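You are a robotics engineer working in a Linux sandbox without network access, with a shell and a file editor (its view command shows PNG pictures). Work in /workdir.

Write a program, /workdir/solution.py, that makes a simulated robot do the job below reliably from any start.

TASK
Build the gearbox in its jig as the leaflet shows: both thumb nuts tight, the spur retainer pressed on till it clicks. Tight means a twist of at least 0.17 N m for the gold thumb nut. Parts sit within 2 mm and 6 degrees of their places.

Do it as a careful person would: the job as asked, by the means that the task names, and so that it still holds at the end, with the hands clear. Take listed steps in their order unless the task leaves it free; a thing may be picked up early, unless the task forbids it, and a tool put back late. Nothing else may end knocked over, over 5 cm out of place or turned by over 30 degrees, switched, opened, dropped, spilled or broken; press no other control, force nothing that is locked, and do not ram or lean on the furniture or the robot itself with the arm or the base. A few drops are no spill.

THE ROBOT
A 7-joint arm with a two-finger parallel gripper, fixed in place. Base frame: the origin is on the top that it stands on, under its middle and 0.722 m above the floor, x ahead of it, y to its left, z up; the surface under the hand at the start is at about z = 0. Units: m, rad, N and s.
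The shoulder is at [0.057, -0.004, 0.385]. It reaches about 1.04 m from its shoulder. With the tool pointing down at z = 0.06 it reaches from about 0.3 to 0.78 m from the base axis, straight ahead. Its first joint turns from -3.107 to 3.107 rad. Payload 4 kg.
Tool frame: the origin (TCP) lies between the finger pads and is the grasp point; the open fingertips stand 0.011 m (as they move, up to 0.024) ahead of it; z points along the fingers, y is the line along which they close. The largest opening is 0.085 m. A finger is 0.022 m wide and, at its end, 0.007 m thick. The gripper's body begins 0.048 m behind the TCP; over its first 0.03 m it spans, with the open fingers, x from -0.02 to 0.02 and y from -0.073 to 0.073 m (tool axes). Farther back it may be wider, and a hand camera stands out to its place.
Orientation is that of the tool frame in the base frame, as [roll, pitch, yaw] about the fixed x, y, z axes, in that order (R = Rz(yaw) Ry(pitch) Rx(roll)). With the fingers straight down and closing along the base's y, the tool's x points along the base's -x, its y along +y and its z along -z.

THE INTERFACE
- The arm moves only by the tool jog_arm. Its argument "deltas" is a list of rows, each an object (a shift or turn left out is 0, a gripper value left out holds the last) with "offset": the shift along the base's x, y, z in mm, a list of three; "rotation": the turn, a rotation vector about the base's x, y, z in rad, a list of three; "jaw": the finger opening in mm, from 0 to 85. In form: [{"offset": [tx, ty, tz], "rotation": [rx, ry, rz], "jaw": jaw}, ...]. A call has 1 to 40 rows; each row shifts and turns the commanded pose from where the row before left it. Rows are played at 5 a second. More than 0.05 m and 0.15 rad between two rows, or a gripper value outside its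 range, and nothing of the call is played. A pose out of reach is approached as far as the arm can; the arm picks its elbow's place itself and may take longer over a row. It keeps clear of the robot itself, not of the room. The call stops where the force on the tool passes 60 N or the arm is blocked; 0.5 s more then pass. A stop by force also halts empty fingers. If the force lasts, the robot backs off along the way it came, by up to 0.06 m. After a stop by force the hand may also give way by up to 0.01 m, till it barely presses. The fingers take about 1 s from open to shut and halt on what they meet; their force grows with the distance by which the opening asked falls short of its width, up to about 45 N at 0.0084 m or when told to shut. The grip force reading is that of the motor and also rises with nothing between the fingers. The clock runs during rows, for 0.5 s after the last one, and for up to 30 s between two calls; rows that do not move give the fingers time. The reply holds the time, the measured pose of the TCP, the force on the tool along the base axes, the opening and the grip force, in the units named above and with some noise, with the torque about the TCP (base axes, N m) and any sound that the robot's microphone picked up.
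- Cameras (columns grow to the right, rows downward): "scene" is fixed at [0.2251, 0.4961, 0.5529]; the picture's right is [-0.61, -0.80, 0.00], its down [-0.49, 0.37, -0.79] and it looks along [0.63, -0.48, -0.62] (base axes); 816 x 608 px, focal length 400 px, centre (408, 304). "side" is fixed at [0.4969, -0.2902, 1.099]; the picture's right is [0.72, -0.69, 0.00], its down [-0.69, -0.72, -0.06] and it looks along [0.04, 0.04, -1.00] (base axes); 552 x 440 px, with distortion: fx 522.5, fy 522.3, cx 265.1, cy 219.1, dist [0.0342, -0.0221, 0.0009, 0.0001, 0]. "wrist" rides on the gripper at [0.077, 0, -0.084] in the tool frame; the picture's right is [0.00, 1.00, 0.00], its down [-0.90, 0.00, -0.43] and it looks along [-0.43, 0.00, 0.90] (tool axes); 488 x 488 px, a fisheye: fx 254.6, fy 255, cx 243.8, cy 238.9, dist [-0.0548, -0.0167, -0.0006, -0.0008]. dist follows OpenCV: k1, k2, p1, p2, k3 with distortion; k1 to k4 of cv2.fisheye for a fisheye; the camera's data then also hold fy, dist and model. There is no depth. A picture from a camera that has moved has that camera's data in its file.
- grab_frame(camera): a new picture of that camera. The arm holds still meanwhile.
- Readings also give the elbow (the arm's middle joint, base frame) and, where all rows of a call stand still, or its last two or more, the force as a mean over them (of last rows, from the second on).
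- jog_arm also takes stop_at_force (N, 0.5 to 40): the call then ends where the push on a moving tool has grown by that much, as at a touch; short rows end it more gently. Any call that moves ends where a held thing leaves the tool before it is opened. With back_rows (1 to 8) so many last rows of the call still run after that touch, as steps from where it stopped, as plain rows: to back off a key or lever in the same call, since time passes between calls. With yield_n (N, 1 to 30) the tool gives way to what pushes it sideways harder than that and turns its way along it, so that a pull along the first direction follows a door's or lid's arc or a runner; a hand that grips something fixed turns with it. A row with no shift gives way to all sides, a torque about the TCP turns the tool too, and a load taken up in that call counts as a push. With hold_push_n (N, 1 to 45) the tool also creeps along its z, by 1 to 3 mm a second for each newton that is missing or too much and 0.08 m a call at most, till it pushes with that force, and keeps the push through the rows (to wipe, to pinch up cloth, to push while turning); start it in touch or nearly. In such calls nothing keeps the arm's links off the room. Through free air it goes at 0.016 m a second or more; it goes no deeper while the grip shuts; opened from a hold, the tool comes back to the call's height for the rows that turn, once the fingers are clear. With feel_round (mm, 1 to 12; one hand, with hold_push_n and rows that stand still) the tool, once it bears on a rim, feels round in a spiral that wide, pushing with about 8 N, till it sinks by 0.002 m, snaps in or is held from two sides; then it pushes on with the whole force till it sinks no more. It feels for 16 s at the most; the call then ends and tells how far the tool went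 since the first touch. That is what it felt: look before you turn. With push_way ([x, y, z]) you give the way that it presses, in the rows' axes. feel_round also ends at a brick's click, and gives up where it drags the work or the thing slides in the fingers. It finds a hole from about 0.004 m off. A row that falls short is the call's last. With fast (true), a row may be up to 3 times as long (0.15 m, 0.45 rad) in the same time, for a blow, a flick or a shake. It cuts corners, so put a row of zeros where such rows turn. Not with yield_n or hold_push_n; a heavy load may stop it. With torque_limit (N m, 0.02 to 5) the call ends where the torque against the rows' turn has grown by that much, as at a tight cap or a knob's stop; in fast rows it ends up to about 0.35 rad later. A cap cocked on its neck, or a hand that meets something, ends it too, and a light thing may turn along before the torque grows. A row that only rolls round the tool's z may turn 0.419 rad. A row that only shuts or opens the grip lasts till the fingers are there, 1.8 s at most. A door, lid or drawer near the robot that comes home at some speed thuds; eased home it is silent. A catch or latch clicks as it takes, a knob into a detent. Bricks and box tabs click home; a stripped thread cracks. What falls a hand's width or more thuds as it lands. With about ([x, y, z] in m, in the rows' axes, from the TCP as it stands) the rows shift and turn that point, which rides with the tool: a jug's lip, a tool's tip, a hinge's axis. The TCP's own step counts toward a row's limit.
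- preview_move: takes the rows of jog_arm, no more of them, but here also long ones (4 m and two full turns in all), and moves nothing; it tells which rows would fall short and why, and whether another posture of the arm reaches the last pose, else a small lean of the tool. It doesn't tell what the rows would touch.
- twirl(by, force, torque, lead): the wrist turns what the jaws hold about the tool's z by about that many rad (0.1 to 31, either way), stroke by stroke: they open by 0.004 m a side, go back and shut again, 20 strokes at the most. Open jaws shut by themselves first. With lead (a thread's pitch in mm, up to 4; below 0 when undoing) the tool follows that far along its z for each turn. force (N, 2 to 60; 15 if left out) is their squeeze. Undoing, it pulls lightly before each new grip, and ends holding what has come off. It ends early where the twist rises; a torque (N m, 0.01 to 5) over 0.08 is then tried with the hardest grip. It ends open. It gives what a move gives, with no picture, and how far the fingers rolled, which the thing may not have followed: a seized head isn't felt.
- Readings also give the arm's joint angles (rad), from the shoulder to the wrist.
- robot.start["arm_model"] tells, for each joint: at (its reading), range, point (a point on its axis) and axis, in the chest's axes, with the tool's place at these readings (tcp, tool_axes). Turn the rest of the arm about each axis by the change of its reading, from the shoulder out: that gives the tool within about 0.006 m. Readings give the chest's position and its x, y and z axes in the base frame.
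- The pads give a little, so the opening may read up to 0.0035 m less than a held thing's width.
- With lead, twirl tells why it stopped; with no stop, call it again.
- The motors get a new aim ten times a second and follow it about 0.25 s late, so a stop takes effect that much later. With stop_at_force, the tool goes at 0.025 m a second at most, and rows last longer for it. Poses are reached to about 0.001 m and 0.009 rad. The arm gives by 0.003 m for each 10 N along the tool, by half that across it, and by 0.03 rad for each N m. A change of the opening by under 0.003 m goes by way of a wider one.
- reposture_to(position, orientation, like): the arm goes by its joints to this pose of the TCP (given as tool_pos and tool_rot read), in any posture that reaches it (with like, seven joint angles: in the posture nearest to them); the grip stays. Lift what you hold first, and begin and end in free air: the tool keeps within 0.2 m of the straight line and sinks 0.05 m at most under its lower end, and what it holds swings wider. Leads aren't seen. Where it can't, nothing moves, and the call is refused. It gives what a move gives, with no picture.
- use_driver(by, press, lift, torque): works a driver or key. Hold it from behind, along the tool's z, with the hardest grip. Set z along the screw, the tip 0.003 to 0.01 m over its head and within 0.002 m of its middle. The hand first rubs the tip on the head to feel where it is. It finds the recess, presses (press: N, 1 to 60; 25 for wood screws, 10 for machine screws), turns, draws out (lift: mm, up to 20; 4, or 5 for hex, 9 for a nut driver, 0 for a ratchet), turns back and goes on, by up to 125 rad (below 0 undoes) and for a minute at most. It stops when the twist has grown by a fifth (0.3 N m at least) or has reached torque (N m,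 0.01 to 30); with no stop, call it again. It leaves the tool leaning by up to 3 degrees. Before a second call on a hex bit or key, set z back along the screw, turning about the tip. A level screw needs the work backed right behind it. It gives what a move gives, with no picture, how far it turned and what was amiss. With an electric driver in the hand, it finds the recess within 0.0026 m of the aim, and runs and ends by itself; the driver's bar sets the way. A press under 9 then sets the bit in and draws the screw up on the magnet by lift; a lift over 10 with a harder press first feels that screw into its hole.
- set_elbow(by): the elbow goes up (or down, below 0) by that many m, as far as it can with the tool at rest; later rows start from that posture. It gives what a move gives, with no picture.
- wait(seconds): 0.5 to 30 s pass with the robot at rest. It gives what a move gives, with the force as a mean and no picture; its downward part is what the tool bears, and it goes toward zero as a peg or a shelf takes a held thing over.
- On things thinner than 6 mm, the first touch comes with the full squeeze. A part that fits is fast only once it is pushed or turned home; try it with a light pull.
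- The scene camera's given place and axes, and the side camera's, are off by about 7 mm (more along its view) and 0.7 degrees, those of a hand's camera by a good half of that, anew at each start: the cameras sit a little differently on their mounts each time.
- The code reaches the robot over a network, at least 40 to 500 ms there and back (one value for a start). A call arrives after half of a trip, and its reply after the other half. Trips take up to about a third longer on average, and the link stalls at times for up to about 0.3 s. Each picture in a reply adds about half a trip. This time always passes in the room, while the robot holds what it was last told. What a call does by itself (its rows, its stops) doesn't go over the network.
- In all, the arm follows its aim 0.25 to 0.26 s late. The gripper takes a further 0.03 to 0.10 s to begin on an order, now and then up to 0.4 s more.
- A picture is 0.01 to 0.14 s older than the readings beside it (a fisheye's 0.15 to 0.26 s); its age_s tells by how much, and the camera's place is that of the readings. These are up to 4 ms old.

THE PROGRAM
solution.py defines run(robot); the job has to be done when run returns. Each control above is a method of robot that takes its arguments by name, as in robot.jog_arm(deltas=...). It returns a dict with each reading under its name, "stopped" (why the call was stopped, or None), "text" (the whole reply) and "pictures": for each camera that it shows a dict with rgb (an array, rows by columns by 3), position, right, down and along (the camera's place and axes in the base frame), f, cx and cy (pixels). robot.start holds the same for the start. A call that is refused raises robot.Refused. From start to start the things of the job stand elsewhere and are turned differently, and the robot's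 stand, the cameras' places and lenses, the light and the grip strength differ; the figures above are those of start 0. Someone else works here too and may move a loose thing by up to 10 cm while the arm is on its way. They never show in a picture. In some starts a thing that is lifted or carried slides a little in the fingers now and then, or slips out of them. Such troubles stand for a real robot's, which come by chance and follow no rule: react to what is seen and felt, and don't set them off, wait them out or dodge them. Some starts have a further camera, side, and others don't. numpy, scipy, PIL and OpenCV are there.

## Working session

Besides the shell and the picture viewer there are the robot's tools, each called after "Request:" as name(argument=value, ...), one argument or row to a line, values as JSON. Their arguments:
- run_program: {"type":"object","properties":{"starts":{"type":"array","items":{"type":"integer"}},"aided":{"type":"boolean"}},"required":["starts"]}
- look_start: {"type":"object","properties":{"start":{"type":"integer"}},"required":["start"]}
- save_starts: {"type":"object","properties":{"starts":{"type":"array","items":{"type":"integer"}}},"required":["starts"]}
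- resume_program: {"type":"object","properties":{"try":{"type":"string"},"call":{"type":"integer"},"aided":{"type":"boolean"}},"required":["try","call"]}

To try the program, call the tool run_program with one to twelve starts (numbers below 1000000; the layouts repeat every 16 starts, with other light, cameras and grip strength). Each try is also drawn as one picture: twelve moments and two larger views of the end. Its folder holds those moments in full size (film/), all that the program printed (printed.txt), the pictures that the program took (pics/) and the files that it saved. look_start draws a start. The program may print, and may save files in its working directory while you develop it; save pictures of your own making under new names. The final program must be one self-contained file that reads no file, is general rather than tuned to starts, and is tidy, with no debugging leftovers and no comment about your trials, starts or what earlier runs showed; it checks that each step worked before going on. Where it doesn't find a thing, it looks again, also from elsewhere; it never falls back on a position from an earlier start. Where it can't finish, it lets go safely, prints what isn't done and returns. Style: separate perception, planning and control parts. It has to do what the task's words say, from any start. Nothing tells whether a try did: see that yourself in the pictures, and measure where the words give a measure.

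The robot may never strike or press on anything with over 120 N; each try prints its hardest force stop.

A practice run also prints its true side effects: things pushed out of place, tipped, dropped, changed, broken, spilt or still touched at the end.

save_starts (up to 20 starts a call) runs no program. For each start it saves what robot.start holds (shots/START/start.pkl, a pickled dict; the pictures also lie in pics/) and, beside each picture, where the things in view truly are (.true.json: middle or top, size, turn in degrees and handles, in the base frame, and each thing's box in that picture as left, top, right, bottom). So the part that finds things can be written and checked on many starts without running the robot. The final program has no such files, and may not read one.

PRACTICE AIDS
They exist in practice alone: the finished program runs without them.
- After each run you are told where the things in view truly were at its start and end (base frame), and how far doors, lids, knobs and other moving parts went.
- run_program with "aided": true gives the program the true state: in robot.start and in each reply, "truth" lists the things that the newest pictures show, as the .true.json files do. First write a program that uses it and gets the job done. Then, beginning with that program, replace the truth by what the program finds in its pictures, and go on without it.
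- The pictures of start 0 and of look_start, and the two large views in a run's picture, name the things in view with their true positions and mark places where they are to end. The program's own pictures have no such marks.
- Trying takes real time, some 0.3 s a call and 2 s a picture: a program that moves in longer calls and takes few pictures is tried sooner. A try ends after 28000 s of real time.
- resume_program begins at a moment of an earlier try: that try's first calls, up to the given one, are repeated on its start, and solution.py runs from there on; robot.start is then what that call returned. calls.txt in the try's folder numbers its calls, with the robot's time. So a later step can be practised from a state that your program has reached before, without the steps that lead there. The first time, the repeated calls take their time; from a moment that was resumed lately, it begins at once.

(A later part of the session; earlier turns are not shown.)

Request:
run_program(
  starts=[80,81,82,83,85,86,87,89,90,91,93,94],
  aided=true,
)

```text
start 80: the program ran to its end; ended at 1721 s after 833 calls; force stops 0; side effects: none; picture: runs/023_start80/film.png
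truly, at the start (base frame, m): gearbox case middle [0.661, -0.125, 0.026], turned -28.0 degrees; small red bearing middle [0.529, -0.005, 0.004], turned -92.0 degrees; large blue bearing middle [0.34, -0.088, 0.004], turned 179.0 degrees; small red bearing middle [0.347, -0.026, 0.004], turned -150.0 degrees; large blue bearing middle [0.495, -0.24, 0.004], turned 83.0 degrees; idler pin middle [0.583, -0.036, 0.011], turned -126.0 degrees; top shaft middle [0.72, -0.465, 0.031], turned -32.0 degrees; differential gear middle [0.716, -0.358, 0.021], turned -55.0 degrees; idler gear middle [0.617, -0.43, 0.006], turned 4.0 degrees; gearbox cover middle [0.447, 0.082, 0.016], turned -50.0 degrees; slipper plate middle [0.591, -0.317, 0.004], turned -59.0 degrees; yellow spur gear middle [0.749, -0.269, 0.004], turned 108.0 degrees; gold thumb nut middle [0.553, -0.442, 0.006], turned -175.0 degrees; gold thumb nut middle [0.991, -0.21, 0.006], turned 83.0 degrees; spur retainer middle [0.423, -0.093, 0.007], turned -64.0 degrees; gearbox leaflet middle [0.802, 0.038, 0.133], turned -39.0 degrees
truly, at the end (base frame, m): gearbox case middle [0.591, -0.173, 0.038], turned -44.0 degrees; small red bearing middle [0.567, -0.15, 0.025], turned -169.0 degrees; large blue bearing middle [0.615, -0.197, 0.052], turned 176.0 degrees; small red bearing middle [0.567, -0.15, 0.052], turned -150.0 degrees; large blue bearing middle [0.615, -0.197, 0.025], turned 84.0 degrees; top shaft middle [0.567, -0.15, 0.052], turned 14.0 degrees; differential gear middle [0.615, -0.197, 0.042], turned -54.0 degrees; idler gear middle [0.586, -0.169, 0.035], turned -78.0 degrees; gearbox cover middle [0.592, -0.174, 0.036], turned -44.0 degrees; slipper plate middle [0.567, -0.15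, 0.06], turned -105.0 degrees; yellow spur gear middle [0.567, -0.15, 0.068], turned 105.0 degrees; gold thumb nut middle [0.646, -0.227, 0.054], turned 177.0 degrees; gold thumb nut middle [0.536, -0.12, 0.054], turned 38.0 degrees; spur retainer middle [0.567, -0.15, 0.079], turned -66.0 degrees; gearbox leaflet middle [0.802, 0.038, 0.133], turned -39.0 degrees
small red bearing: forced
differential gear: forced
top shaft: forced
top shaft: it slipped out of the fingers
gearbox cover: forced
The gearbox is built.

start 81: the program ran to its end; ended at 1947 s after 874 calls; force stops 1, the hardest at 60 N; side effects: none; picture: runs/023_start81/film.png
truly, at the start (base frame, m): gearbox case middle [0.142, 0.614, 0.026], turned 45.0 degrees; small red bearing middle [0.221, 0.328, 0.004], turned 161.0 degrees; large blue bearing middle [0.171, 0.287, 0.004], turned -69.0 degrees; small red bearing middle [0.05, 0.271, 0.004], turned 104.0 degrees; large blue bearing middle [0.039, 0.393, 0.004], turned 73.0 degrees; idler pin middle [0.141, 0.494, 0.011], turned 146.0 degrees; top shaft middle [0.136, 0.393, 0.031], turned 98.0 degrees; differential gear middle [0.386, 0.666, 0.021], turned -54.0 degrees; idler gear middle [0.25, 0.398, 0.006], turned 52.0 degrees; gearbox cover middle [0.268, 0.242, 0.016], turned -121.0 degrees; slipper plate middle [0.421, 0.542, 0.004], turned 136.0 degrees; yellow spur gear middle [0.417, 0.74, 0.004], turned -41.0 degrees; gold thumb nut middle [0.481, 0.472, 0.006], turned -71.0 degrees; gold thumb nut middle [0.309, 0.655, 0.006], turned -98.0 degrees; spur retainer middle [-0.017, 0.254, 0.007], turned -76.0 degrees
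truly, at the end (base frame, m): gearbox case middle [0.245, 0.52, 0.038], turned 45.0 degrees; small red bearing middle [0.221, 0.496, 0.025], turned 135.0 degrees; large blue bearing middle [0.268, 0.544, 0.052], turned -95.0 degrees; small red bearing middle [0.22, 0.497, 0.052], turned 103.0 degrees; large blue bearing middle [0.268, 0.544, 0.025], turned 71.0 degrees; top shaft middle [0.22, 0.497, 0.052], turned 102.0 degrees; differential gear middle [0.268, 0.543, 0.042], turned -38.0 degrees; idler gear middle [0.239, 0.515, 0.035], turned 128.0 degrees; gearbox cover middle [0.245, 0.52, 0.036], turned 45.0 degrees; slipper plate middle [0.22, 0.496, 0.06], turned 163.0 degrees; yellow spur gear middle [0.221, 0.497, 0.068], turned -32.0 degrees; gold thumb nut middle [0.19, 0.466, 0.054], turned -76.0 degrees; gold thumb nut middle [0.299, 0.575, 0.054], turned -124.0 degrees; spur retainer middle [0.22, 0.497, 0.079], turned -110.0 degrees; gearbox leaflet middle [0.054, 0.765, 0.133], turned 48.0 degrees
idler pin: forced
gold thumb nut: it did not come tight
slipper plate: forced
The gearbox is built.

start 82: the program ran to its end; ended at 1752 s after 797 calls; force stops 0; side effects: none; picture: runs/023_start82/film.png
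truly, at the start (base frame, m): gearbox case middle [0.65, -0.198, 0.026], turned -24.0 degrees; small red bearing middle [0.395, -0.243, 0.004], turned 91.0 degrees; large blue bearing middle [0.299, -0.196, 0.004], turned -94.0 degrees; small red bearing middle [0.309, -0.395, 0.004], turned -169.0 degrees; large blue bearing middle [0.424, -0.192, 0.004], turned 33.0 degrees; top shaft middle [0.634, -0.52, 0.031], turned 56.0 degrees; differential gear middle [0.801, -0.468, 0.021], turned 52.0 degrees; idler gear middle [0.623, -0.456, 0.006], turned 59.0 degrees; gearbox cover middle [0.472, -0.047, 0.016], turned 148.0 degrees; slipper plate middle [0.849, -0.533, 0.004], turned 36.0 degrees; yellow spur gear middle [0.525, -0.488, 0.004], turned 135.0 degrees; gold thumb nut middle [0.498, -0.336, 0.006], turned -115.0 degrees; gold thumb nut middle [0.725, -0.34, 0.006], turned 11.0 degrees; spur retainer middle [0.433, -0.368, 0.007], turned -147.0 degrees; gearbox leaflet middle [0.843, -0.121, 0.133], turned -44.0 degrees; new rotor middle [0.318, 0.057, 0.057], turned -45.0 degrees
truly, at the end (base frame, m): gearbox case middle [0.591, -0.316, 0.038], turned -45.0 degrees; small red bearing middle [0.567, -0.292, 0.025], turned -155.0 degrees; large blue bearing middle [0.614, -0.339, 0.052], turned -96.0 degrees; small red bearing middle [0.567, -0.292, 0.052], turned -165.0 degrees; large blue bearing middle [0.614, -0.339, 0.025], turned 9.0 degrees; top shaft middle [0.567, -0.292, 0.052], turned 60.0 degrees; differential gear middle [0.614, -0.339, 0.042], turned 53.0 degrees; idler gear middle [0.586, -0.31, 0.035], turned 63.0 degrees; gearbox cover middle [0.591, -0.316, 0.036], turned -45.0 degrees; slipper plate middle [0.567, -0.292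, 0.06], turned -137.0 degrees; yellow spur gear middle [0.567, -0.292, 0.068], turned 131.0 degrees; gold thumb nut middle [0.645, -0.37, 0.054], turned -173.0 degrees; gold thumb nut middle [0.537, -0.261, 0.054], turned 37.0 degrees; spur retainer middle [0.567, -0.292, 0.079], turned -142.0 degrees; gearbox leaflet middle [0.843, -0.121, 0.133], turned -44.0 degrees
gearbox case: forced
small red bearing: forced
idler gear: forced
The gearbox is built.

start 83: the program ran to its end; ended at 1676 s after 779 calls; force stops 0; side effects: none; picture: runs/023_start83/film.png
truly, at the start (base frame, m): gearbox case middle [0.079, -0.648, 0.026], turned -153.0 degrees; small red bearing middle [0.329, -0.36, 0.004], turned -104.0 degrees; large blue bearing middle [0.12, -0.362, 0.004], turned 42.0 degrees; small red bearing middle [0.339, -0.434, 0.004], turned 130.0 degrees; large blue bearing middle [0.256, -0.714, 0.004], turned -133.0 degrees; idler pin middle [0.351, -0.537, 0.011], turned -83.0 degrees; top shaft middle [0.274, -0.839, 0.031], turned -75.0 degrees; differential gear middle [0.311, -0.595, 0.021], turned -104.0 degrees; idler gear middle [0.312, -0.692, 0.006], turned 27.0 degrees; gearbox cover middle [0.26, -0.263, 0.016], turned -172.0 degrees; slipper plate middle [0.062, -0.43, 0.004], turned -96.0 degrees; yellow spur gear middle [0.176, -0.791, 0.004], turned -14.0 degrees; gold thumb nut middle [0.199, -0.695, 0.006], turned -108.0 degrees; gold thumb nut middle [0.156, -0.491, 0.006], turned 20.0 degrees; spur retainer middle [0.096, -0.307, 0.007], turned -95.0 degrees; new rotor middle [0.315, -0.085, 0.057], turned -90.0 degrees
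truly, at the end (base frame, m): gearbox case middle [0.245, -0.541, 0.038], turned -90.0 degrees; small red bearing middle [0.245, -0.506, 0.052], turned -91.0 degrees; large blue bearing middle [0.246, -0.573, 0.052], turned 17.0 degrees; small red bearing middle [0.245, -0.507, 0.025], turned 115.0 degrees; large blue bearing middle [0.245, -0.574, 0.025], turned -133.0 degrees; top shaft middle [0.245, -0.507, 0.052], turned -59.0 degrees; differential gear middle [0.246, -0.573, 0.042], turned -73.0 degrees; idler gear middle [0.245, -0.534, 0.035], turned 117.0 degrees; gearbox cover middle [0.245, -0.541, 0.036], turned -90.0 degrees; slipper plate middle [0.245, -0.506, 0.06], turned -136.0 degrees; yellow spur gear middle [0.245, -0.506, 0.068], turned -47.0 degrees; gold thumb nut middle [0.245, -0.464, 0.054], turned -135.0 degrees; gold thumb nut middle [0.246, -0.618, 0.054], turned -11.0 degrees; spur retainer middle [0.245, -0.507, 0.079], turned -90.0 degrees; gearbox leaflet middle [0.527, -0.661, 0.133], turned -83.0 degrees
idler pin: forced
gearbox cover: forced
yellow spur gear: forced
The gearbox is built.

start 85: the program ran to its end; ended at 1907 s after 914 calls; force stops 0; side effects: none; picture: runs/023_start85/film.png
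truly, at the start (base frame, m): gearbox case middle [0.724, -0.12, 0.026], turned -41.0 degrees; small red bearing middle [0.342, -0.196, 0.004], turned -129.0 degrees; large blue bearing middle [0.52, 0.117, 0.004], turned -146.0 degrees; small red bearing middle [0.54, -0.258, 0.004], turned -40.0 degrees; large blue bearing middle [0.372, -0.327, 0.004], turned -112.0 degrees; idler pin middle [0.494, -0.233, 0.011], turned -106.0 degrees; top shaft middle [0.509, -0.315, 0.031], turned 123.0 degrees; differential gear middle [0.799, -0.28, 0.021], turned -72.0 degrees; idler gear middle [0.58, -0.44, 0.006], turned 119.0 degrees; gearbox cover middle [0.455, -0.01, 0.016], turned 108.0 degrees; slipper plate middle [0.789, -0.553, 0.004], turned 102.0 degrees; yellow spur gear middle [0.745, -0.424, 0.004], turned -16.0 degrees; gold thumb nut middle [0.683, -0.532, 0.006], turned -121.0 degrees; gold thumb nut middle [0.573, -0.366, 0.006], turned 90.0 degrees; spur retainer middle [0.455, -0.28, 0.007], turned 150.0 degrees; gearbox leaflet middle [0.889, -0.072, 0.133], turned -44.0 degrees
truly, at the end (base frame, m): gearbox case middle [0.627, -0.21, 0.038], turned -45.0 degrees; small red bearing middle [0.602, -0.186, 0.052], turned -105.0 degrees; large blue bearing middle [0.649, -0.234, 0.052], turned -143.0 degrees; small red bearing middle [0.603, -0.186, 0.025], turned -53.0 degrees; large blue bearing middle [0.65, -0.234, 0.025], turned -118.0 degrees; idler pin middle [0.621, -0.205, 0.032], turned -105.0 degrees; top shaft middle [0.602, -0.186, 0.052], turned 136.0 degrees; differential gear middle [0.649, -0.234, 0.042], turned -70.0 degrees; idler gear middle [0.621, -0.206, 0.035], turned 170.0 degrees; gearbox cover middle [0.626, -0.21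, 0.036], turned -45.0 degrees; slipper plate middle [0.602, -0.186, 0.06], turned 108.0 degrees; yellow spur gear middle [0.602, -0.186, 0.068], turned 122.0 degrees; gold thumb nut middle [0.572, -0.155, 0.054], turned -119.0 degrees; gold thumb nut middle [0.681, -0.265, 0.054], turned 36.0 degrees; spur retainer middle [0.602, -0.186, 0.079], turned 100.0 degrees; gearbox leaflet middle [0.889, -0.072, 0.133], turned -44.0 degrees
idler pin: forced
top shaft: forced
small red bearing: the fingers did not get hold of it
yellow spur gear: forced
spur retainer: forced
The gearbox is built.

start 86: the program ran to its end; ended at 2093 s after 866 calls; force stops 0; side effects: none; picture: runs/023_start86/film.png
truly, at the start (base frame, m): gearbox case middle [0.332, -0.467, 0.026], turned -87.0 degrees; small red bearing middle [-0.028, -0.384, 0.004], turned 115.0 degrees; large blue bearing middle [0.276, -0.274, 0.004], turned -149.0 degrees; small red bearing middle [0.266, -0.41, 0.004], turned -175.0 degrees; large blue bearing middle [-0.002, -0.315, 0.004], turned 174.0 degrees; idler pin middle [0.177, -0.843, 0.011], turned -134.0 degrees; top shaft middle [0.262, -0.521, 0.031], turned 139.0 degrees; differential gear middle [0.417, -0.764, 0.021], turned -92.0 degrees; idler gear middle [0.243, -0.782, 0.006], turned -93.0 degrees; gearbox cover middle [0.184, -0.263, 0.016], turned 109.0 degrees; slipper plate middle [0.127, -0.777, 0.004], turned 63.0 degrees; yellow spur gear middle [-0.003, -0.515, 0.004], turned 41.0 degrees; gold thumb nut middle [0.095, -0.517, 0.006], turned 61.0 degrees; gold thumb nut middle [0.179, -0.675, 0.006], turned 158.0 degrees; spur retainer middle [0.048, -0.403, 0.007], turned 156.0 degrees; gearbox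 leaflet middle [0.492, -0.496, 0.133], turned -90.0 degrees
truly, at the end (base frame, m): gearbox case middle [0.194, -0.491, 0.038], turned -91.0 degrees; small red bearing middle [0.195, -0.457, 0.052], turned 104.0 degrees; large blue bearing middle [0.194, -0.524, 0.025], turned -122.0 degrees; small red bearing middle [0.195, -0.457, 0.025], turned -113.0 degrees; large blue bearing middle [0.194, -0.524, 0.052], turned -168.0 degrees; idler pin middle [0.194, -0.484, 0.032], turned -139.0 degrees; top shaft middle [0.195, -0.457, 0.052], turned 133.0 degrees; differential gear middle [0.194, -0.523, 0.042], turned -89.0 degrees; idler gear middle [0.195, -0.484, 0.035], turned -86.0 degrees; gearbox cover middle [0.194, -0.49, 0.036], turned -91.0 degrees; slipper plate middle [0.195, -0.457, 0.06], turned 63.0 degrees; yellow spur gear middle [0.195, -0.457, 0.068], turned 43.0 degrees; gold thumb nut middle [0.193, -0.568, 0.054], turned 62.0 degrees; gold thumb nut middle [0.195, -0.414, 0.054], turned 131.0 degrees; spur retainer middle [0.195, -0.457, 0.079], turned 154.0 degrees; gearbox leaflet middle [0.492, -0.496, 0.133], turned -90.0 degrees
gearbox case: forced
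idler gear: forced
differential gear: forced
gold thumb nut: forced
The gearbox is built.

start 87: the program ran to its end; ended at 1776 s after 867 calls; force stops 0; side effects: none; picture: runs/023_start87/film.png
truly, at the start (base frame, m): gearbox case middle [0.493, 0.397, 0.026], turned -18.0 degrees; small red bearing middle [0.372, 0.182, 0.004], turned 116.0 degrees; large blue bearing middle [0.472, 0.216, 0.004], turned 136.0 degrees; small red bearing middle [0.152, 0.302, 0.004], turned 105.0 degrees; large blue bearing middle [0.222, 0.303, 0.004], turned -149.0 degrees; top shaft middle [0.771, 0.208, 0.031], turned 30.0 degrees; differential gear middle [0.681, 0.094, 0.021], turned 63.0 degrees; idler gear middle [0.626, 0.349, 0.006], turned -80.0 degrees; gearbox cover middle [0.249, 0.466, 0.016], turned 2.0 degrees; slipper plate middle [0.655, 0.232, 0.004], turned 33.0 degrees; yellow spur gear middle [0.784, 0.389, 0.004], turned 37.0 degrees; gold thumb nut middle [0.563, 0.152, 0.006], turned -67.0 degrees; gold thumb nut middle [0.707, 0.34, 0.006], turned 95.0 degrees; spur retainer middle [0.292, 0.124, 0.007], turned 158.0 degrees; gearbox leaflet middle [0.457, 0.61, 0.133], turned 0.0 degrees; new rotor middle [-0.015, 0.365, 0.057], turned 0.0 degrees
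truly, at the end (base frame, m): gearbox case middle [0.442, 0.295, 0.038], turned 1.0 degrees; small red bearing middle [0.408, 0.295, 0.025], turned 132.0 degrees; large blue bearing middle [0.475, 0.296, 0.025], turned 153.0 degrees; small red bearing middle [0.408, 0.295, 0.052], turned 105.0 degrees; large blue bearing middle [0.476, 0.296, 0.052], turned -126.0 degrees; top shaft middle [0.408, 0.295, 0.052], turned 42.0 degrees; differential gear middle [0.476, 0.296, 0.042], turned 97.0 degrees; idler gear middle [0.434, 0.295, 0.035], turned -49.0 degrees; gearbox cover middle [0.442, 0.295, 0.036], turned 0.0 degrees; slipper plate middle [0.408, 0.295, 0.06], turned 42.0 degrees; yellow spur gear middle [0.408, 0.295, 0.068], turned 49.0 degrees; gold thumb nut middle [0.519, 0.296, 0.054], turned -77.0 degrees; gold thumb nut middle [0.365, 0.295, 0.054], turned 66.0 degrees; spur retainer middle [0.408, 0.295, 0.079], turned 156.0 degrees; gearbox leaflet middle [0.457, 0.61, 0.133], turned 0.0 degrees
large blue bearing: forced
idler pin: it slipped out of the fingers
idler gear: forced
top shaft: forced
gearbox cover: forced
spur retainer: forced
The gearbox is built.

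start 89: the program ran to its end; ended at 2103 s after 792 calls; force stops 0; side effects: none; picture: runs/023_start89/film.png
truly, at the start (base frame, m): gearbox case middle [0.419, 0.238, 0.026], turned 112.0 degrees; small red bearing middle [0.357, 0.465, 0.004], turned -78.0 degrees; large blue bearing middle [0.163, 0.197, 0.004], turned 128.0 degrees; small red bearing middle [0.138, 0.417, 0.004], turned 151.0 degrees; large blue bearing middle [0.18, 0.324, 0.004], turned 105.0 degrees; idler pin middle [0.221, 0.181, 0.011], turned 67.0 degrees; top shaft middle [0.329, -0.019, 0.008], turned 93.0 degrees; differential gear middle [0.299, 0.087, 0.021], turned -3.0 degrees; idler gear middle [0.133, 0.13, 0.006], turned 138.0 degrees; gearbox cover middle [0.381, 0.561, 0.016], turned -27.0 degrees; slipper plate middle [0.225, 0.061, 0.004], turned 40.0 degrees; yellow spur gear middle [0.251, -0.065, 0.004], turned 16.0 degrees; gold thumb nut middle [0.354, 0.085, 0.006], turned -124.0 degrees; gold thumb nut middle [0.176, -0.028, 0.006], turned -144.0 degrees; spur retainer middle [0.192, 0.379, 0.007], turned -108.0 degrees; new rotor middle [0.365, 0.715, 0.057], turned -90.0 degrees
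truly, at the end (base frame, m): gearbox case middle [0.294, 0.258, 0.038], turned -90.0 degrees; small red bearing middle [0.295, 0.293, 0.025], turned -125.0 degrees; large blue bearing middle [0.163, 0.197, 0.004], turned 128.0 degrees; small red bearing middle [0.138, 0.417, 0.004], turned 151.0 degrees; large blue bearing middle [0.295, 0.226, 0.025], turned 119.0 degrees; idler pin middle [0.276, 0.245, 0.032], turned 93.0 degrees; top shaft middle [0.329, -0.019, 0.008], turned 93.0 degrees; differential gear middle [0.299, 0.087, 0.021], turned -3.0 degrees; idler gear middle [0.133, 0.13, 0.006], turned 138.0 degrees; gearbox cover middle [0.381, 0.561, 0.016], turned -27.0 degrees; slipper plate middle [0.225, 0.061, 0.004], turned 40.0 degrees; yellow spur gear middle [0.251, -0.065, 0.004], turned 16.0 degrees; gold thumb nut middle [0.354, 0.085, 0.006], turned -124.0 degrees; gold thumb nut middle [0.176, -0.028, 0.006], turned -144.0 degrees; spur retainer middle [0.192, 0.379, 0.007], turned -108.0 degrees; gearbox leaflet middle [0.609, 0.259, 0.133], turned -88.0 degrees
idler pin: forced
idler pin: the fingers did not get hold of it
idler pin: the fingers did not get hold of it
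idler pin: the fingers did not get hold of it
idler pin: the hand met something on the way
idler pin: the hand met something on the way
idler pin: the hand met something on the way
idler pin: the hand met something on the way
idler pin: the hand met something on the way
idler pin: the hand met something on the way
idler pin: the fingers did not get hold of it
idler pin: the fingers did not get hold of it
Stopped because the idler pin could not be built in. Not built in: idler pin, idler gear, differential gear, top shaft, gearbox cover, gold thumb nut, gold thumb nut, large blue bearing, small red bearing, slipper plate, yellow spur gear, spur retainer.

start 90: the program ran to its end; ended at 2031 s after 837 calls; force stops 0; side effects: none; picture: runs/023_start90/film.png
truly, at the start (base frame, m): gearbox case middle [0.524, -0.088, 0.026], turned -134.0 degrees; small red bearing middle [0.469, 0.168, 0.004], turned 175.0 degrees; large blue bearing middle [0.586, 0.088, 0.004], turned -158.0 degrees; small red bearing middle [0.282, 0.113, 0.004], turned -178.0 degrees; large blue bearing middle [0.583, 0.244, 0.004], turned -121.0 degrees; idler pin middle [0.502, 0.067, 0.011], turned 163.0 degrees; top shaft middle [0.259, -0.365, 0.031], turned 48.0 degrees; differential gear middle [0.211, -0.189, 0.021], turned -41.0 degrees; idler gear middle [0.258, -0.017, 0.006], turned 56.0 degrees; gearbox cover middle [0.451, 0.308, 0.016], turned 51.0 degrees; slipper plate middle [0.415, 0.145, 0.004], turned -123.0 degrees; yellow spur gear middle [0.179, -0.255, 0.004], turned -135.0 degrees; gold thumb nut middle [0.273, -0.12, 0.006], turned -148.0 degrees; gold thumb nut middle [0.472, -0.219, 0.006], turned 39.0 degrees; spur retainer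 middle [0.482, 0.099, 0.007], turned -145.0 degrees; gearbox leaflet middle [0.617, -0.256, 0.133], turned -134.0 degrees
truly, at the end (base frame, m): gearbox case middle [0.391, -0.025, 0.038], turned -135.0 degrees; small red bearing middle [0.469, 0.168, 0.004], turned 175.0 degrees; large blue bearing middle [0.367, -0.048, 0.025], turned 172.0 degrees; small red bearing middle [0.415, -0.001, 0.025], turned -163.0 degrees; large blue bearing middle [0.583, 0.244, 0.004], turned -121.0 degrees; top shaft middle [0.259, -0.365, 0.031], turned 48.0 degrees; differential gear middle [0.211, -0.189, 0.021], turned -41.0 degrees; idler gear middle [0.258, -0.017, 0.006], turned 56.0 degrees; gearbox cover middle [0.526, 0.313, 0.016], turned 51.0 degrees; slipper plate middle [0.415, 0.145, 0.004], turned -123.0 degrees; yellow spur gear middle [0.179, -0.255, 0.004], turned -135.0 degrees; gold thumb nut middle [0.273, -0.12, 0.006], turned -148.0 degrees; gold thumb nut middle [0.472, -0.219, 0.006], turned 39.0 degrees; spur retainer middle [0.482, 0.099, 0.007], turned -145.0 degrees; gearbox leaflet middle [0.617, -0.256, 0.133], turned -134.0 degrees
idler pin: forced
idler pin: the fingers did not get hold of it
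idler pin: the fingers did not get hold of it
idler pin: the fingers did not get hold of it
idler pin: the hand met something on the way
idler pin: the fingers did not get hold of it
idler pin: the hand met something on the way
idler pin: the fingers did not get hold of it
idler pin: the hand met something on the way
idler pin: the fingers did not get hold of it
idler pin: the hand met something on the way
idler pin: the hand met something on the way
Stopped because the idler pin could not be built in. Not built in: idler pin, idler gear, differential gear, top shaft, gearbox cover, gold thumb nut, gold thumb nut, large blue bearing, small red bearing, slipper plate, yellow spur gear, spur retainer.

start 91: the program ran to its end; ended at 2220 s after 928 calls; force stops 0; side effects: none; picture: runs/023_start91/film.png
truly, at the start (base frame, m): gearbox case middle [0.686, -0.074, 0.026], turned 144.0 degrees; small red bearing middle [0.42, -0.257, 0.004], turned -83.0 degrees; large blue bearing middle [0.48, -0.049, 0.004], turned -93.0 degrees; small red bearing middle [0.396, -0.187, 0.004], turned 162.0 degrees; large blue bearing middle [0.572, -0.278, 0.004], turned 88.0 degrees; idler pin middle [0.859, -0.386, 0.011], turned 108.0 degrees; top shaft middle [0.534, -0.316, 0.031], turned -5.0 degrees; differential gear middle [0.719, -0.308, 0.021], turned 49.0 degrees; idler gear middle [0.893, -0.411, 0.006], turned -47.0 degrees; gearbox cover middle [0.537, 0.077, 0.016], turned -61.0 degrees; slipper plate middle [0.822, -0.461, 0.004], turned 163.0 degrees; yellow spur gear middle [0.794, -0.327, 0.004], turned 124.0 degrees; gold thumb nut middle [0.567, -0.384, 0.006], turned -35.0 degrees; gold thumb nut middle [0.747, -0.437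, 0.006], turned 48.0 degrees; spur retainer middle [0.423, -0.029, 0.007], turned -105.0 degrees
truly, at the end (base frame, m): gearbox case middle [0.626, -0.21, 0.038], turned -46.0 degrees; small red bearing middle [0.603, -0.185, 0.025], turned -110.0 degrees; large blue bearing middle [0.649, -0.233, 0.052], turned -87.0 degrees; small red bearing middle [0.603, -0.185, 0.052], turned 164.0 degrees; large blue bearing middle [0.649, -0.233, 0.025], turned 82.0 degrees; idler pin middle [0.621, -0.205, 0.032], turned 115.0 degrees; top shaft middle [0.602, -0.185, 0.052], turned 0.0 degrees; differential gear middle [0.649, -0.233, 0.042], turned 52.0 degrees; idler gear middle [0.621, -0.205, 0.035], turned -51.0 degrees; gearbox cover middle [0.626, -0.21, 0.036], turned -46.0 degrees; slipper plate middle [0.603, -0.185, 0.06], turned 167.0 degrees; yellow spur gear middle [0.603, -0.185, 0.068], turned 130.0 degrees; gold thumb nut middle [0.572, -0.154, 0.054], turned -51.0 degrees; gold thumb nut middle [0.68, -0.265, 0.054], turned 85.0 degrees; spur retainer middle [0.602, -0.185, 0.079], turned -64.0 degrees; gearbox leaflet middle [0.845, 0.023, 0.133], turned -46.0 degrees
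gold thumb nut: forced
gold thumb nut: it is upside down
spur retainer: forced
The gearbox is built.

start 93: the program ran to its end; ended at 2561 s after 1086 calls; force stops 0; side effects: none; picture: runs/023_start93/film.png
truly, at the start (base frame, m): gearbox case middle [0.422, 0.292, 0.026], turned -77.0 degrees; small red bearing middle [0.172, 0.315, 0.004], turned 55.0 degrees; large blue bearing middle [0.37, 0.493, 0.004], turned -168.0 degrees; small red bearing middle [0.186, 0.544, 0.004], turned -40.0 degrees; large blue bearing middle [0.22, 0.333, 0.004], turned 84.0 degrees; idler pin middle [0.305, 0.102, 0.011], turned -14.0 degrees; top shaft middle [0.197, 0.22, 0.031], turned 76.0 degrees; differential gear middle [0.211, 0.046, 0.021], turned 62.0 degrees; idler gear middle [0.254, -0.052, 0.006], turned -16.0 degrees; gearbox cover middle [0.446, 0.489, 0.016], turned 88.0 degrees; slipper plate middle [0.1, 0.295, 0.004], turned 72.0 degrees; yellow spur gear middle [0.328, 0.025, 0.004], turned 170.0 degrees; gold thumb nut middle [0.4, -0.075, 0.006], turned -32.0 degrees; gold thumb nut middle [0.197, -0.076, 0.006], turned -40.0 degrees; spur retainer middle [0.388, 0.618, 0.007], turned 112.0 degrees; gearbox leaflet middle [0.603, 0.261, 0.133], turned -89.0 degrees
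truly, at the end (base frame, m): gearbox case middle [0.429, 0.293, 0.026], turned -84.0 degrees; small red bearing middle [0.425, 0.326, 0.013], turned 66.0 degrees; large blue bearing middle [0.37, 0.493, 0.004], turned -168.0 degrees; small red bearing middle [0.186, 0.544, 0.004], turned -40.0 degrees; large blue bearing middle [0.431, 0.26, 0.016], turned 125.0 degrees; idler pin middle [0.428, 0.3, 0.02], turned 66.0 degrees; top shaft middle [0.424, 0.326, 0.04], turned 66.0 degrees; differential gear middle [0.426, 0.259, 0.032], turned 37.0 degrees; idler gear middle [0.428, 0.3, 0.023], turned 73.0 degrees; gearbox cover middle [0.422, 0.293, 0.048], turned -89.0 degrees; slipper plate middle [0.1, 0.295, 0.004], turned 72.0 degrees; yellow spur gear middle [0.328, 0.025, 0.004], turned 170.0 degrees; gold thumb nut middle [0.4, -0.075, 0.006], turned -32.0 degrees; gold thumb nut middle [0.197, -0.076, 0.006], turned -40.0 degrees; spur retainer middle [0.388, 0.618, 0.007], turned 112.0 degrees; end bell middle [0.285, 0.85, 0.09], turned -90.0 degrees
truly, parts that move: tools drawer slides from 0 (shut) to 380 (open) mm: 0 at the start, 0 to 0 on the way, 0 at the end
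large blue bearing: forced
small red bearing: forced
idler pin: forced
top shaft: forced
gearbox cover: forced
gearbox cover: the gearbox does not look as it should
gearbox cover: the gearbox does not look as it should
gearbox cover: the gearbox does not look as it should
gearbox cover: the gearbox does not look as it should
gearbox cover: the gearbox does not look as it should
gearbox cover: it was not found
gearbox cover: it was not found
Stopped because the gearbox cover could not be built in. Not built in: gearbox cover, gold thumb nut, gold thumb nut, large blue bearing, small red bearing, slipper plate, yellow spur gear, spur retainer.

start 94: the program ran to its end; ended at 1931 s after 988 calls; force stops 0; side effects: none; picture: runs/023_start94/film.png
truly, at the start (base frame, m): gearbox case middle [0.684, -0.064, 0.026], turned -44.0 degrees; small red bearing middle [0.365, -0.296, 0.004], turned 61.0 degrees; large blue bearing middle [0.717, -0.275, 0.004], turned -126.0 degrees; small red bearing middle [0.403, 0.014, 0.004], turned 129.0 degrees; large blue bearing middle [0.409, -0.083, 0.004], turned 87.0 degrees; idler pin middle [0.453, -0.298, 0.011], turned 4.0 degrees; top shaft middle [0.545, -0.495, 0.031], turned 116.0 degrees; differential gear middle [0.788, -0.324, 0.021], turned 17.0 degrees; idler gear middle [0.68, -0.333, 0.006], turned 109.0 degrees; gearbox cover middle [0.51, 0.078, 0.016], turned -178.0 degrees; slipper plate middle [0.824, -0.448, 0.004], turned -128.0 degrees; yellow spur gear middle [0.697, -0.436, 0.004], turned -134.0 degrees; gold thumb nut middle [0.49, -0.27, 0.006], turned 112.0 degrees; gold thumb nut middle [0.463, -0.222, 0.006], turned 79.0 degrees; spur retainer middle [0.28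, -0.168, 0.007], turned 145.0 degrees; gearbox leaflet middle [0.791, 0.081, 0.133], turned -44.0 degrees
truly, at the end (base frame, m): gearbox case middle [0.59, -0.174, 0.038], turned -46.0 degrees; small red bearing middle [0.559, -0.157, 0.029], turned 50.0 degrees; large blue bearing middle [0.613, -0.199, 0.025], turned -136.0 degrees; small red bearing middle [0.403, 0.014, 0.004], turned 129.0 degrees; large blue bearing middle [0.409, -0.083, 0.004], turned 87.0 degrees; top shaft middle [0.602, -0.11, 0.017], turned 143.0 degrees; differential gear middle [0.613, -0.199, 0.042], turned 43.0 degrees; idler gear middle [0.584, -0.169, 0.036], turned 156.0 degrees; gearbox cover middle [0.59, -0.174, 0.056], turned -46.0 degrees; slipper plate middle [0.824, -0.448, 0.004], turned -128.0 degrees; yellow spur gear middle [0.697, -0.436, 0.004], turned -134.0 degrees; gold thumb nut middle [0.49, -0.27, 0.006], turned 112.0 degrees; gold thumb nut middle [0.463, -0.222, 0.006], turned 79.0 degrees; spur retainer middle [0.28, -0.168, 0.007], turned 145.0 degrees; gearbox leaflet middle [0.791, 0.081, 0.133], turned -44.0 degrees; new rotor middle [0.318, 0.198, 0.057], turned -45.0 degrees
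idler pin: forced
gearbox cover: forced
gearbox cover: the gearbox does not look as it should
gearbox cover: the gearbox does not look as it should
gearbox cover: the gearbox does not look as it should
gearbox cover: the gearbox does not look as it should
gearbox cover: the gearbox does not look as it should
gearbox cover: the gearbox does not look as it should
gearbox cover: the gearbox does not look as it should
gearbox cover: the gearbox does not look as it should
gearbox cover: the gearbox does not look as it should
gearbox cover: the gearbox does not look as it should
gearbox cover: the gearbox does not look as it should
Stopped because the gearbox cover could not be built in. Not built in: gearbox cover, gold thumb nut, gold thumb nut, large blue bearing, small red bearing, slipper plate, yellow spur gear, spur retainer.
```

```bash
cd /workdir; cp -r src tmp/src_023; grep -n "=====\|!!" runs/023_start81/log.txt | sed -n 8,16p; awk '/===== 8/,/===== 10/' runs/023_start81/log.txt | cut -c1-330
```

```text
95: 806.0 ===== 5 differential gear call 421 cpu 178
102: 848.8 ===== 6 top shaft call 448 cpu 181
109: 892.8 ===== 7 gearbox cover call 480 cpu 183
117: 956.4 ===== 8 gold thumb nut call 515 cpu 187
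132:1254.2 !! gold thumb nut: it did not come tight
142:1312.1 ===== 9 gold thumb nut call 597 cpu 193
155:1574.6 ===== 10 large blue bearing call 655 cpu 196
169:1667.3 ===== 11 small red bearing call 704 cpu 200
178:1720.0 ===== 12 slipper plate call 738 cpu 205
 956.4 ===== 8 gold thumb nut call 515 cpu 187
 956.4  plan  direct True w 22 lean 0 tip 3.0 q [ 1.2  1.4  0.   0.6 -0.   1.2  0.3]
 968.0   refit #92 confirm True gold thumb nut s0.70 at [309.5 655.1   6. ] tilt 0 ERR [ 0.5  0.1 -0. ] ttilt 0
 978.8   grasp True 22 False 21.8 29.1 F [-0.1  0.1  0.3]
 992.9   touch [-0.2 -0.1 15.9] F [ 0.2 -0.6  0.6]
 992.9   >> jog_arm the tool went since the first touch: [-0.0018, 0.0012, -0.0024] F [-1.3, -4.8, 10.3]
 992.9   SLID jog_arm t 1010.5 [-0.1 -0.5 -2.5] tilt 0 open 21.4
1010.5   press 9.0 {'feel_round': 3} [297.5 575.9  78.4] F [-0.1 -1.   7.4] open 21.4
1012.9   touch [0.  0.  6.5] F [-0.6 -0.7  1.9]
1021.1   gearbox #94 True 2 s0.49 play [0.1 0.6]  ERR [ 0.1 -0.3 -0.5] ttilt 0 dyaw -0.7
1021.1   refit #94 check_seated True gold thumb nut s0.55 at [297.8 575.7  60. ] tilt 0 ERR [ 0.8 -0.3  0. ] ttilt 0
1031.4   >> twirl fingers rolled: 16.232 / strokes: 6 F [-0.4, -0.6, 0.2] q7 0.35->-2.94 moved [ 0.2 -1.4 -3.2] None
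1099.0   >> twirl fingers rolled: 15.533 / strokes: 6 F [0.3, 0.2, 0.0] q7 -2.95->-2.81 moved [ 0.7  0.5 -1.8] None
1172.1   >> twirl fingers rolled: 7.33 / strokes: 6 F [0.1, -1.2, -1.0] q7 -2.80->-3.06 moved [ 5.9 -0.1 -0.5] None
1242.9   >> twirl stopped: the force on the tool passed its limit at 60 N (the readings are from after the stop) / fingers rolled: 0.0 / strokes: 0 F [-0.5, -1.0, 0.1] q7 -3.06->0.06 moved [-12.9  -8.9  -5.8] the force on the tool passed its limit at 60 N (the readings are from after the stop); the commanded pose is now the meas
1254.2 !! gold thumb nut: it did not come tight
1268.5   through 0.17 gold thumb nut s0.29 at [298.6 576.   60. ] tilt 0 ERR [0.6 0.  6. ] ttilt 0
1268.5   through 0.17 gold thumb nut s0.28 at [298.6 576.2  63. ] tilt 0 ERR [0.6 0.2 9. ] ttilt 0
1268.5   through 0.18 gold thumb nut s0.23 at [298.9 575.7  66. ] tilt 0 ERR [ 0.9 -0.3 12. ] ttilt 0
1268.5   through 0.16 gold thumb nut s0.13 at [299.2 575.9  69. ] tilt 0 ERR [ 1.2 -0.1 15. ] ttilt 0
1268.5  inspect #96 gold thumb nut True guess [297.8 575.7  61.2] 0.00 | gold thumb nut s0.50 at [298.5 575.9  54. ] tilt 0 ERR [ 0.5 -0.1  0. ] ttilt 0
1274.9   gearbox #98 True 2 s0.50 play [0.6 0.9]  ERR [ 0.3  0.3 -0.5] ttilt 0 dyaw -0.1
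1284.7   >> twirl fingers rolled: 0.192 / strokes: 2 / stopped: the twist at the wrist rose to the torque asked for F [-0.2, 0.5, -0.3] q7 -1.22->-1.56 moved [ 0.4 -0.2  0.3] the twist at the wrist rose to the torque asked for
1308.0   touch [0.1 0.  4. ] F [ 0.6 -0.2  0.1]
1310.6   press 9.0 {} [298.7 576.3  84.2] F [-1.2 -2.   8. ] open 12.2
1312.1 ===== 9 gold thumb nut call 597 cpu 193
1317.1   gearbox #100 True 2 s0.51 play [1.2 0.2]  ERR [ 0.2  0.2 -0.5] ttilt 0 dyaw 0.0
1317.1  plan  direct True w 22 lean 0 tip 3.0 q [ 0.8  1.2  0.   1.1 -0.   0.9 -1.2]
1325.1   refit #101 confirm True gold thumb nut s0.75 at [480.8 472.2   6. ] tilt 0 ERR [-0.2  0.2  0. ] ttilt 0
1334.5   grasp True 22 False 21.4 28.7 F [-0.   0.1  0.1]
1351.1   touch [ 0.2 -0.7  9. ] F [-0.8 -0.1  0.8]
1360.1   gearbox #103 True 2 s0.49 play [0.7 0.1]  ERR [-0.  -0.2 -0.5] ttilt 0 dyaw -0.2
1360.1   refit #103 check_seated True gold thumb nut s0.67 at [189.8 467.1  60. ] tilt 0 ERR [-0.2  0.1  0. ] ttilt 0
1372.0   >> twirl fingers rolled: 14.835 / strokes: 6 F [-0.3, 0.2, 0.8] q7 -1.39->-2.96 moved [ 0.5 -0.9 -1.6] None
1434.7   >> twirl fingers rolled: 15.708 / strokes: 6 F [0.2, 0.1, 0.0] q7 -2.94->-2.94 moved [ 0.  -1.3 -1.7] None
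1507.1   >> twirl fingers rolled: 7.4 / strokes: 5 / stopped: the twist at the wrist rose to the torque asked for F [0.7, -0.6, 0.1] q7 -2.94->-0.83 moved [-0.4 -0.2 -0.7] the twist at the wrist rose to the torque asked for
1570.4   touch [-0.5 -0.4  3.9] F [ 0.3 -0.9  0.5]
1573.1   press 9.0 {} [189.3 466.8  84.3] F [-0.7 -2.2  8.5] open 12.8
1574.6 ===== 10 large blue bearing call 655 cpu 196
```

```bash
cd /workdir; awk '/FORCED DROP gearbox cover/,0' runs/023_start93/log.txt | cut -c1-200 | head -24; echo; awk '/FORCED DROP gearbox cover/,0' runs/023_start94/log.txt | cut -c1-200 | head -24
```

```text
1141.5 !! FORCED DROP gearbox cover at [-19.   40.9  91.5]
1141.5 !! gearbox cover: forced
1154.9  inspect #91 gearbox cover False guess [390.9 383.6  13.5] 0.00 | gearbox cover s0.05 at [394.8 375.4  27.5] tilt 0 ERR [-20.2  77.4  11.5] ttilt 180 dyaw 33.7
1198.1  inspect #96 gearbox cover True guess [414.3 298.5  16.1] 0.25 | gearbox cover s0.37 at [415.3 298.3  18.9] tilt 0 ERR [0.3 0.3 2.9] ttilt 180 dyaw -0.1
1205.9   gearbox #98 True 2 s0.47 play [-0.5 -0.7]  ERR [ 0.2 -0.4 -0.5] ttilt 0 dyaw -0.2
1205.9  plan  direct True w 59 lean 0 tip 2.0 q [ 0.7  1.   0.   1.7 -0.   0.5  0.3]
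1217.7   refit #99 confirm True gearbox cover s0.39 at [412.9 297.   18.9] tilt 0 ERR [-2.1 -1.   2.9] ttilt 180 dyaw 0.3
1230.5   grasp True 59 False 58.7 39.2 F [-0.  -0.2  0.2]
1230.5   SLID jog_arm t 1232.3 [ 2.1 -0.5  4. ] tilt 180 open 58.7
1244.3   held #100 swing 0 s0.21  [-0.   1.6  3.7] ttilt 180 dyaw -0.1
1256.3   SLID jog_arm t 1260.3 [ 2.9  0.6 -7.5] tilt 167 open 58.7
1260.3   touch [ 0.3  0.4 48.1] F [ 1.2  2.1 -1.7]
1260.3   >> jog_arm the tool went since the first touch: [-0.0008, 0.0019, -0.0139] / stopped in row 10: it sank and bears again, or is held from two sides F [1.7, 0.2, 0.9]
1260.3   SLID jog_arm t 1266.6 [-2.2  0.1  3.1] tilt 174 open 58.7
1266.6   press 9.0 {'feel_round': 3} [292.9 230.8  72.5] F [ 0.5 -0.4  4.6] open 58.7
1269.8   touch [ 0.2 -0.2 34. ] F [-0.6 -0.2 -0.6]
1269.8   >> jog_arm the tool went since the first touch: [0.0032, 0.0006, -0.0077] / stopped in row 10: it sank and bears again, or is held from two sides F [-0.2, 0.0, 1.6]
1269.8   SLID jog_arm t 1276.2 [-0.7  0.2  2.2] tilt 179 open 58.7
1276.2   press 9.0 {'feel_round': 3} [296.5 231.2  65. ] F [-0.2 -1.2  5.2] open 58.7
1279.7   touch [ 0.   0.  26.3] F [-0.1  0.1  0.6]
1279.7   >> jog_arm the tool went since the first touch: [-0.0022, 0.0, 0.0] / stopped in row 10: it sank and bears again, or is held from two sides F [0.0, -0.6, -0.1]
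1286.7   press 9.0 {'feel_round': 3} [294.1 231.1  65. ] F [-1.2 -0.5  6.3] open 58.7
1290.2   touch [ 0.2 -0.1 26.2] F [-0.2  0.9  0.5]
1302.1   gearbox #102 False 2 s0.23 play [-0.6  0.4]  ERR [ 0.4 -0.3 -0.5] ttilt 0 dyaw 0.9

 868.6 !! FORCED DROP gearbox cover hover [ 0.4  1.5 -0. ]
 868.6 !! gearbox cover: forced
 878.5   through 0.46 gearbox cover s0.12 at [ 590.5 -173.5   36.5] tilt 0 ERR [-60.5 -85.5  20.5] ttilt 180 dyaw -20.8
 878.5   through 0.46 gearbox cover s0.12 at [ 591.2 -173.1   39.5] tilt 0 ERR [-59.8 -85.1  23.5] ttilt 180 dyaw -21.7
 878.5   through 0.46 gearbox cover s0.12 at [ 590.4 -173.3   42.5] tilt 0 ERR [-60.6 -85.3  26.5] ttilt 180 dyaw -21.1
 878.5   through 0.46 gearbox cover s0.10 at [ 591.7 -173.2   45.5] tilt 0 ERR [-59.3 -85.2  29.5] ttilt 180 dyaw -21.1
 878.5   through 0.46 gearbox cover s0.12 at [ 592.1 -173.2   48.5] tilt 0 ERR [-58.9 -85.2  32.5] ttilt 180 dyaw -21.9
 878.5   through 0.47 gearbox cover s0.12 at [ 591.8 -173.7   51.5] tilt 0 ERR [-59.2 -85.7  35.5] ttilt 180 dyaw -21.6
 878.5   through 0.48 gearbox cover s0.09 at [ 591.4 -174.1   54.5] tilt 0 ERR [-59.6 -86.1  38.5] ttilt 180 dyaw -22.8
 878.5   through 0.48 gearbox cover s0.10 at [ 591.7 -174.5   57.5] tilt 0 ERR [-59.3 -86.5  41.5] ttilt 180 dyaw -21.4
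 878.5   through 0.49 gearbox cover s0.07 at [ 590.7 -174.1   60.5] tilt 0 ERR [-60.3 -86.1  44.5] ttilt 180 dyaw -22.6
 878.5   through 0.49 gearbox cover s0.09 at [ 591.1 -174.    63.5] tilt 0 ERR [-59.9 -86.   47.5] ttilt 180 dyaw -22.6
 878.5   through 0.50 gearbox cover s0.08 at [ 590.9 -174.5   66.5] tilt 0 ERR [-60.1 -86.5  50.5] ttilt 180 dyaw -22.1
 878.5   through 0.50 gearbox cover s0.08 at [ 591.2 -173.8   69.5] tilt 0 ERR [-59.8 -85.8  53.5] ttilt 180 dyaw -22.9
 878.5   through 0.49 gearbox cover s0.10 at [ 590.4 -173.9   72.5] tilt 0 ERR [-60.6 -85.9  56.5] ttilt 180 dyaw -22.0
 878.5   through 0.49 gearbox cover s0.10 at [ 590.7 -174.2   75.5] tilt 0 ERR [-60.3 -86.2  59.5] ttilt 180 dyaw -21.9
 878.5   through 0.49 gearbox cover s0.09 at [ 591.3 -174.6   78.5] tilt 0 ERR [-59.7 -86.6  62.5] ttilt 180 dyaw -21.6
 878.5   through 0.49 gearbox cover s0.09 at [ 591.5 -174.4   81.5] tilt 0 ERR [-59.5 -86.4  65.5] ttilt 180 dyaw -22.3
 878.5   through 0.49 gearbox cover s0.10 at [ 591.  -174.2   84.5] tilt 0 ERR [-60.  -86.2  68.5] ttilt 180 dyaw -21.4
 878.5   through 0.49 gearbox cover s0.09 at [ 591.2 -174.2   87.5] tilt 0 ERR [-59.8 -86.2  71.5] ttilt 180 dyaw -21.8
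 878.5   through 0.50 gearbox cover s0.07 at [ 590.9 -173.6   90.5] tilt 0 ERR [-60.1 -85.6  74.5] ttilt 180 dyaw -22.4
 878.5   through 0.50 gearbox cover s0.09 at [ 591.8 -173.8   93.5] tilt 0 ERR [-59.2 -85.8  77.5] ttilt 180 dyaw -22.1
 878.5   through 0.50 gearbox cover s0.08 at [ 591.7 -173.2   96.5] tilt 0 ERR [-59.3 -85.2  80.5] ttilt 180 dyaw -22.4
 878.5  inspect #89 gearbox cover False guess [ 592.2 -172.    13.5] 0.00 | gearbox cover s0.12 at [ 596.1 -172.8   57.5] tilt 0 ERR [-54.9 -84.8  41.5] ttilt 180 dyaw -18.4
```

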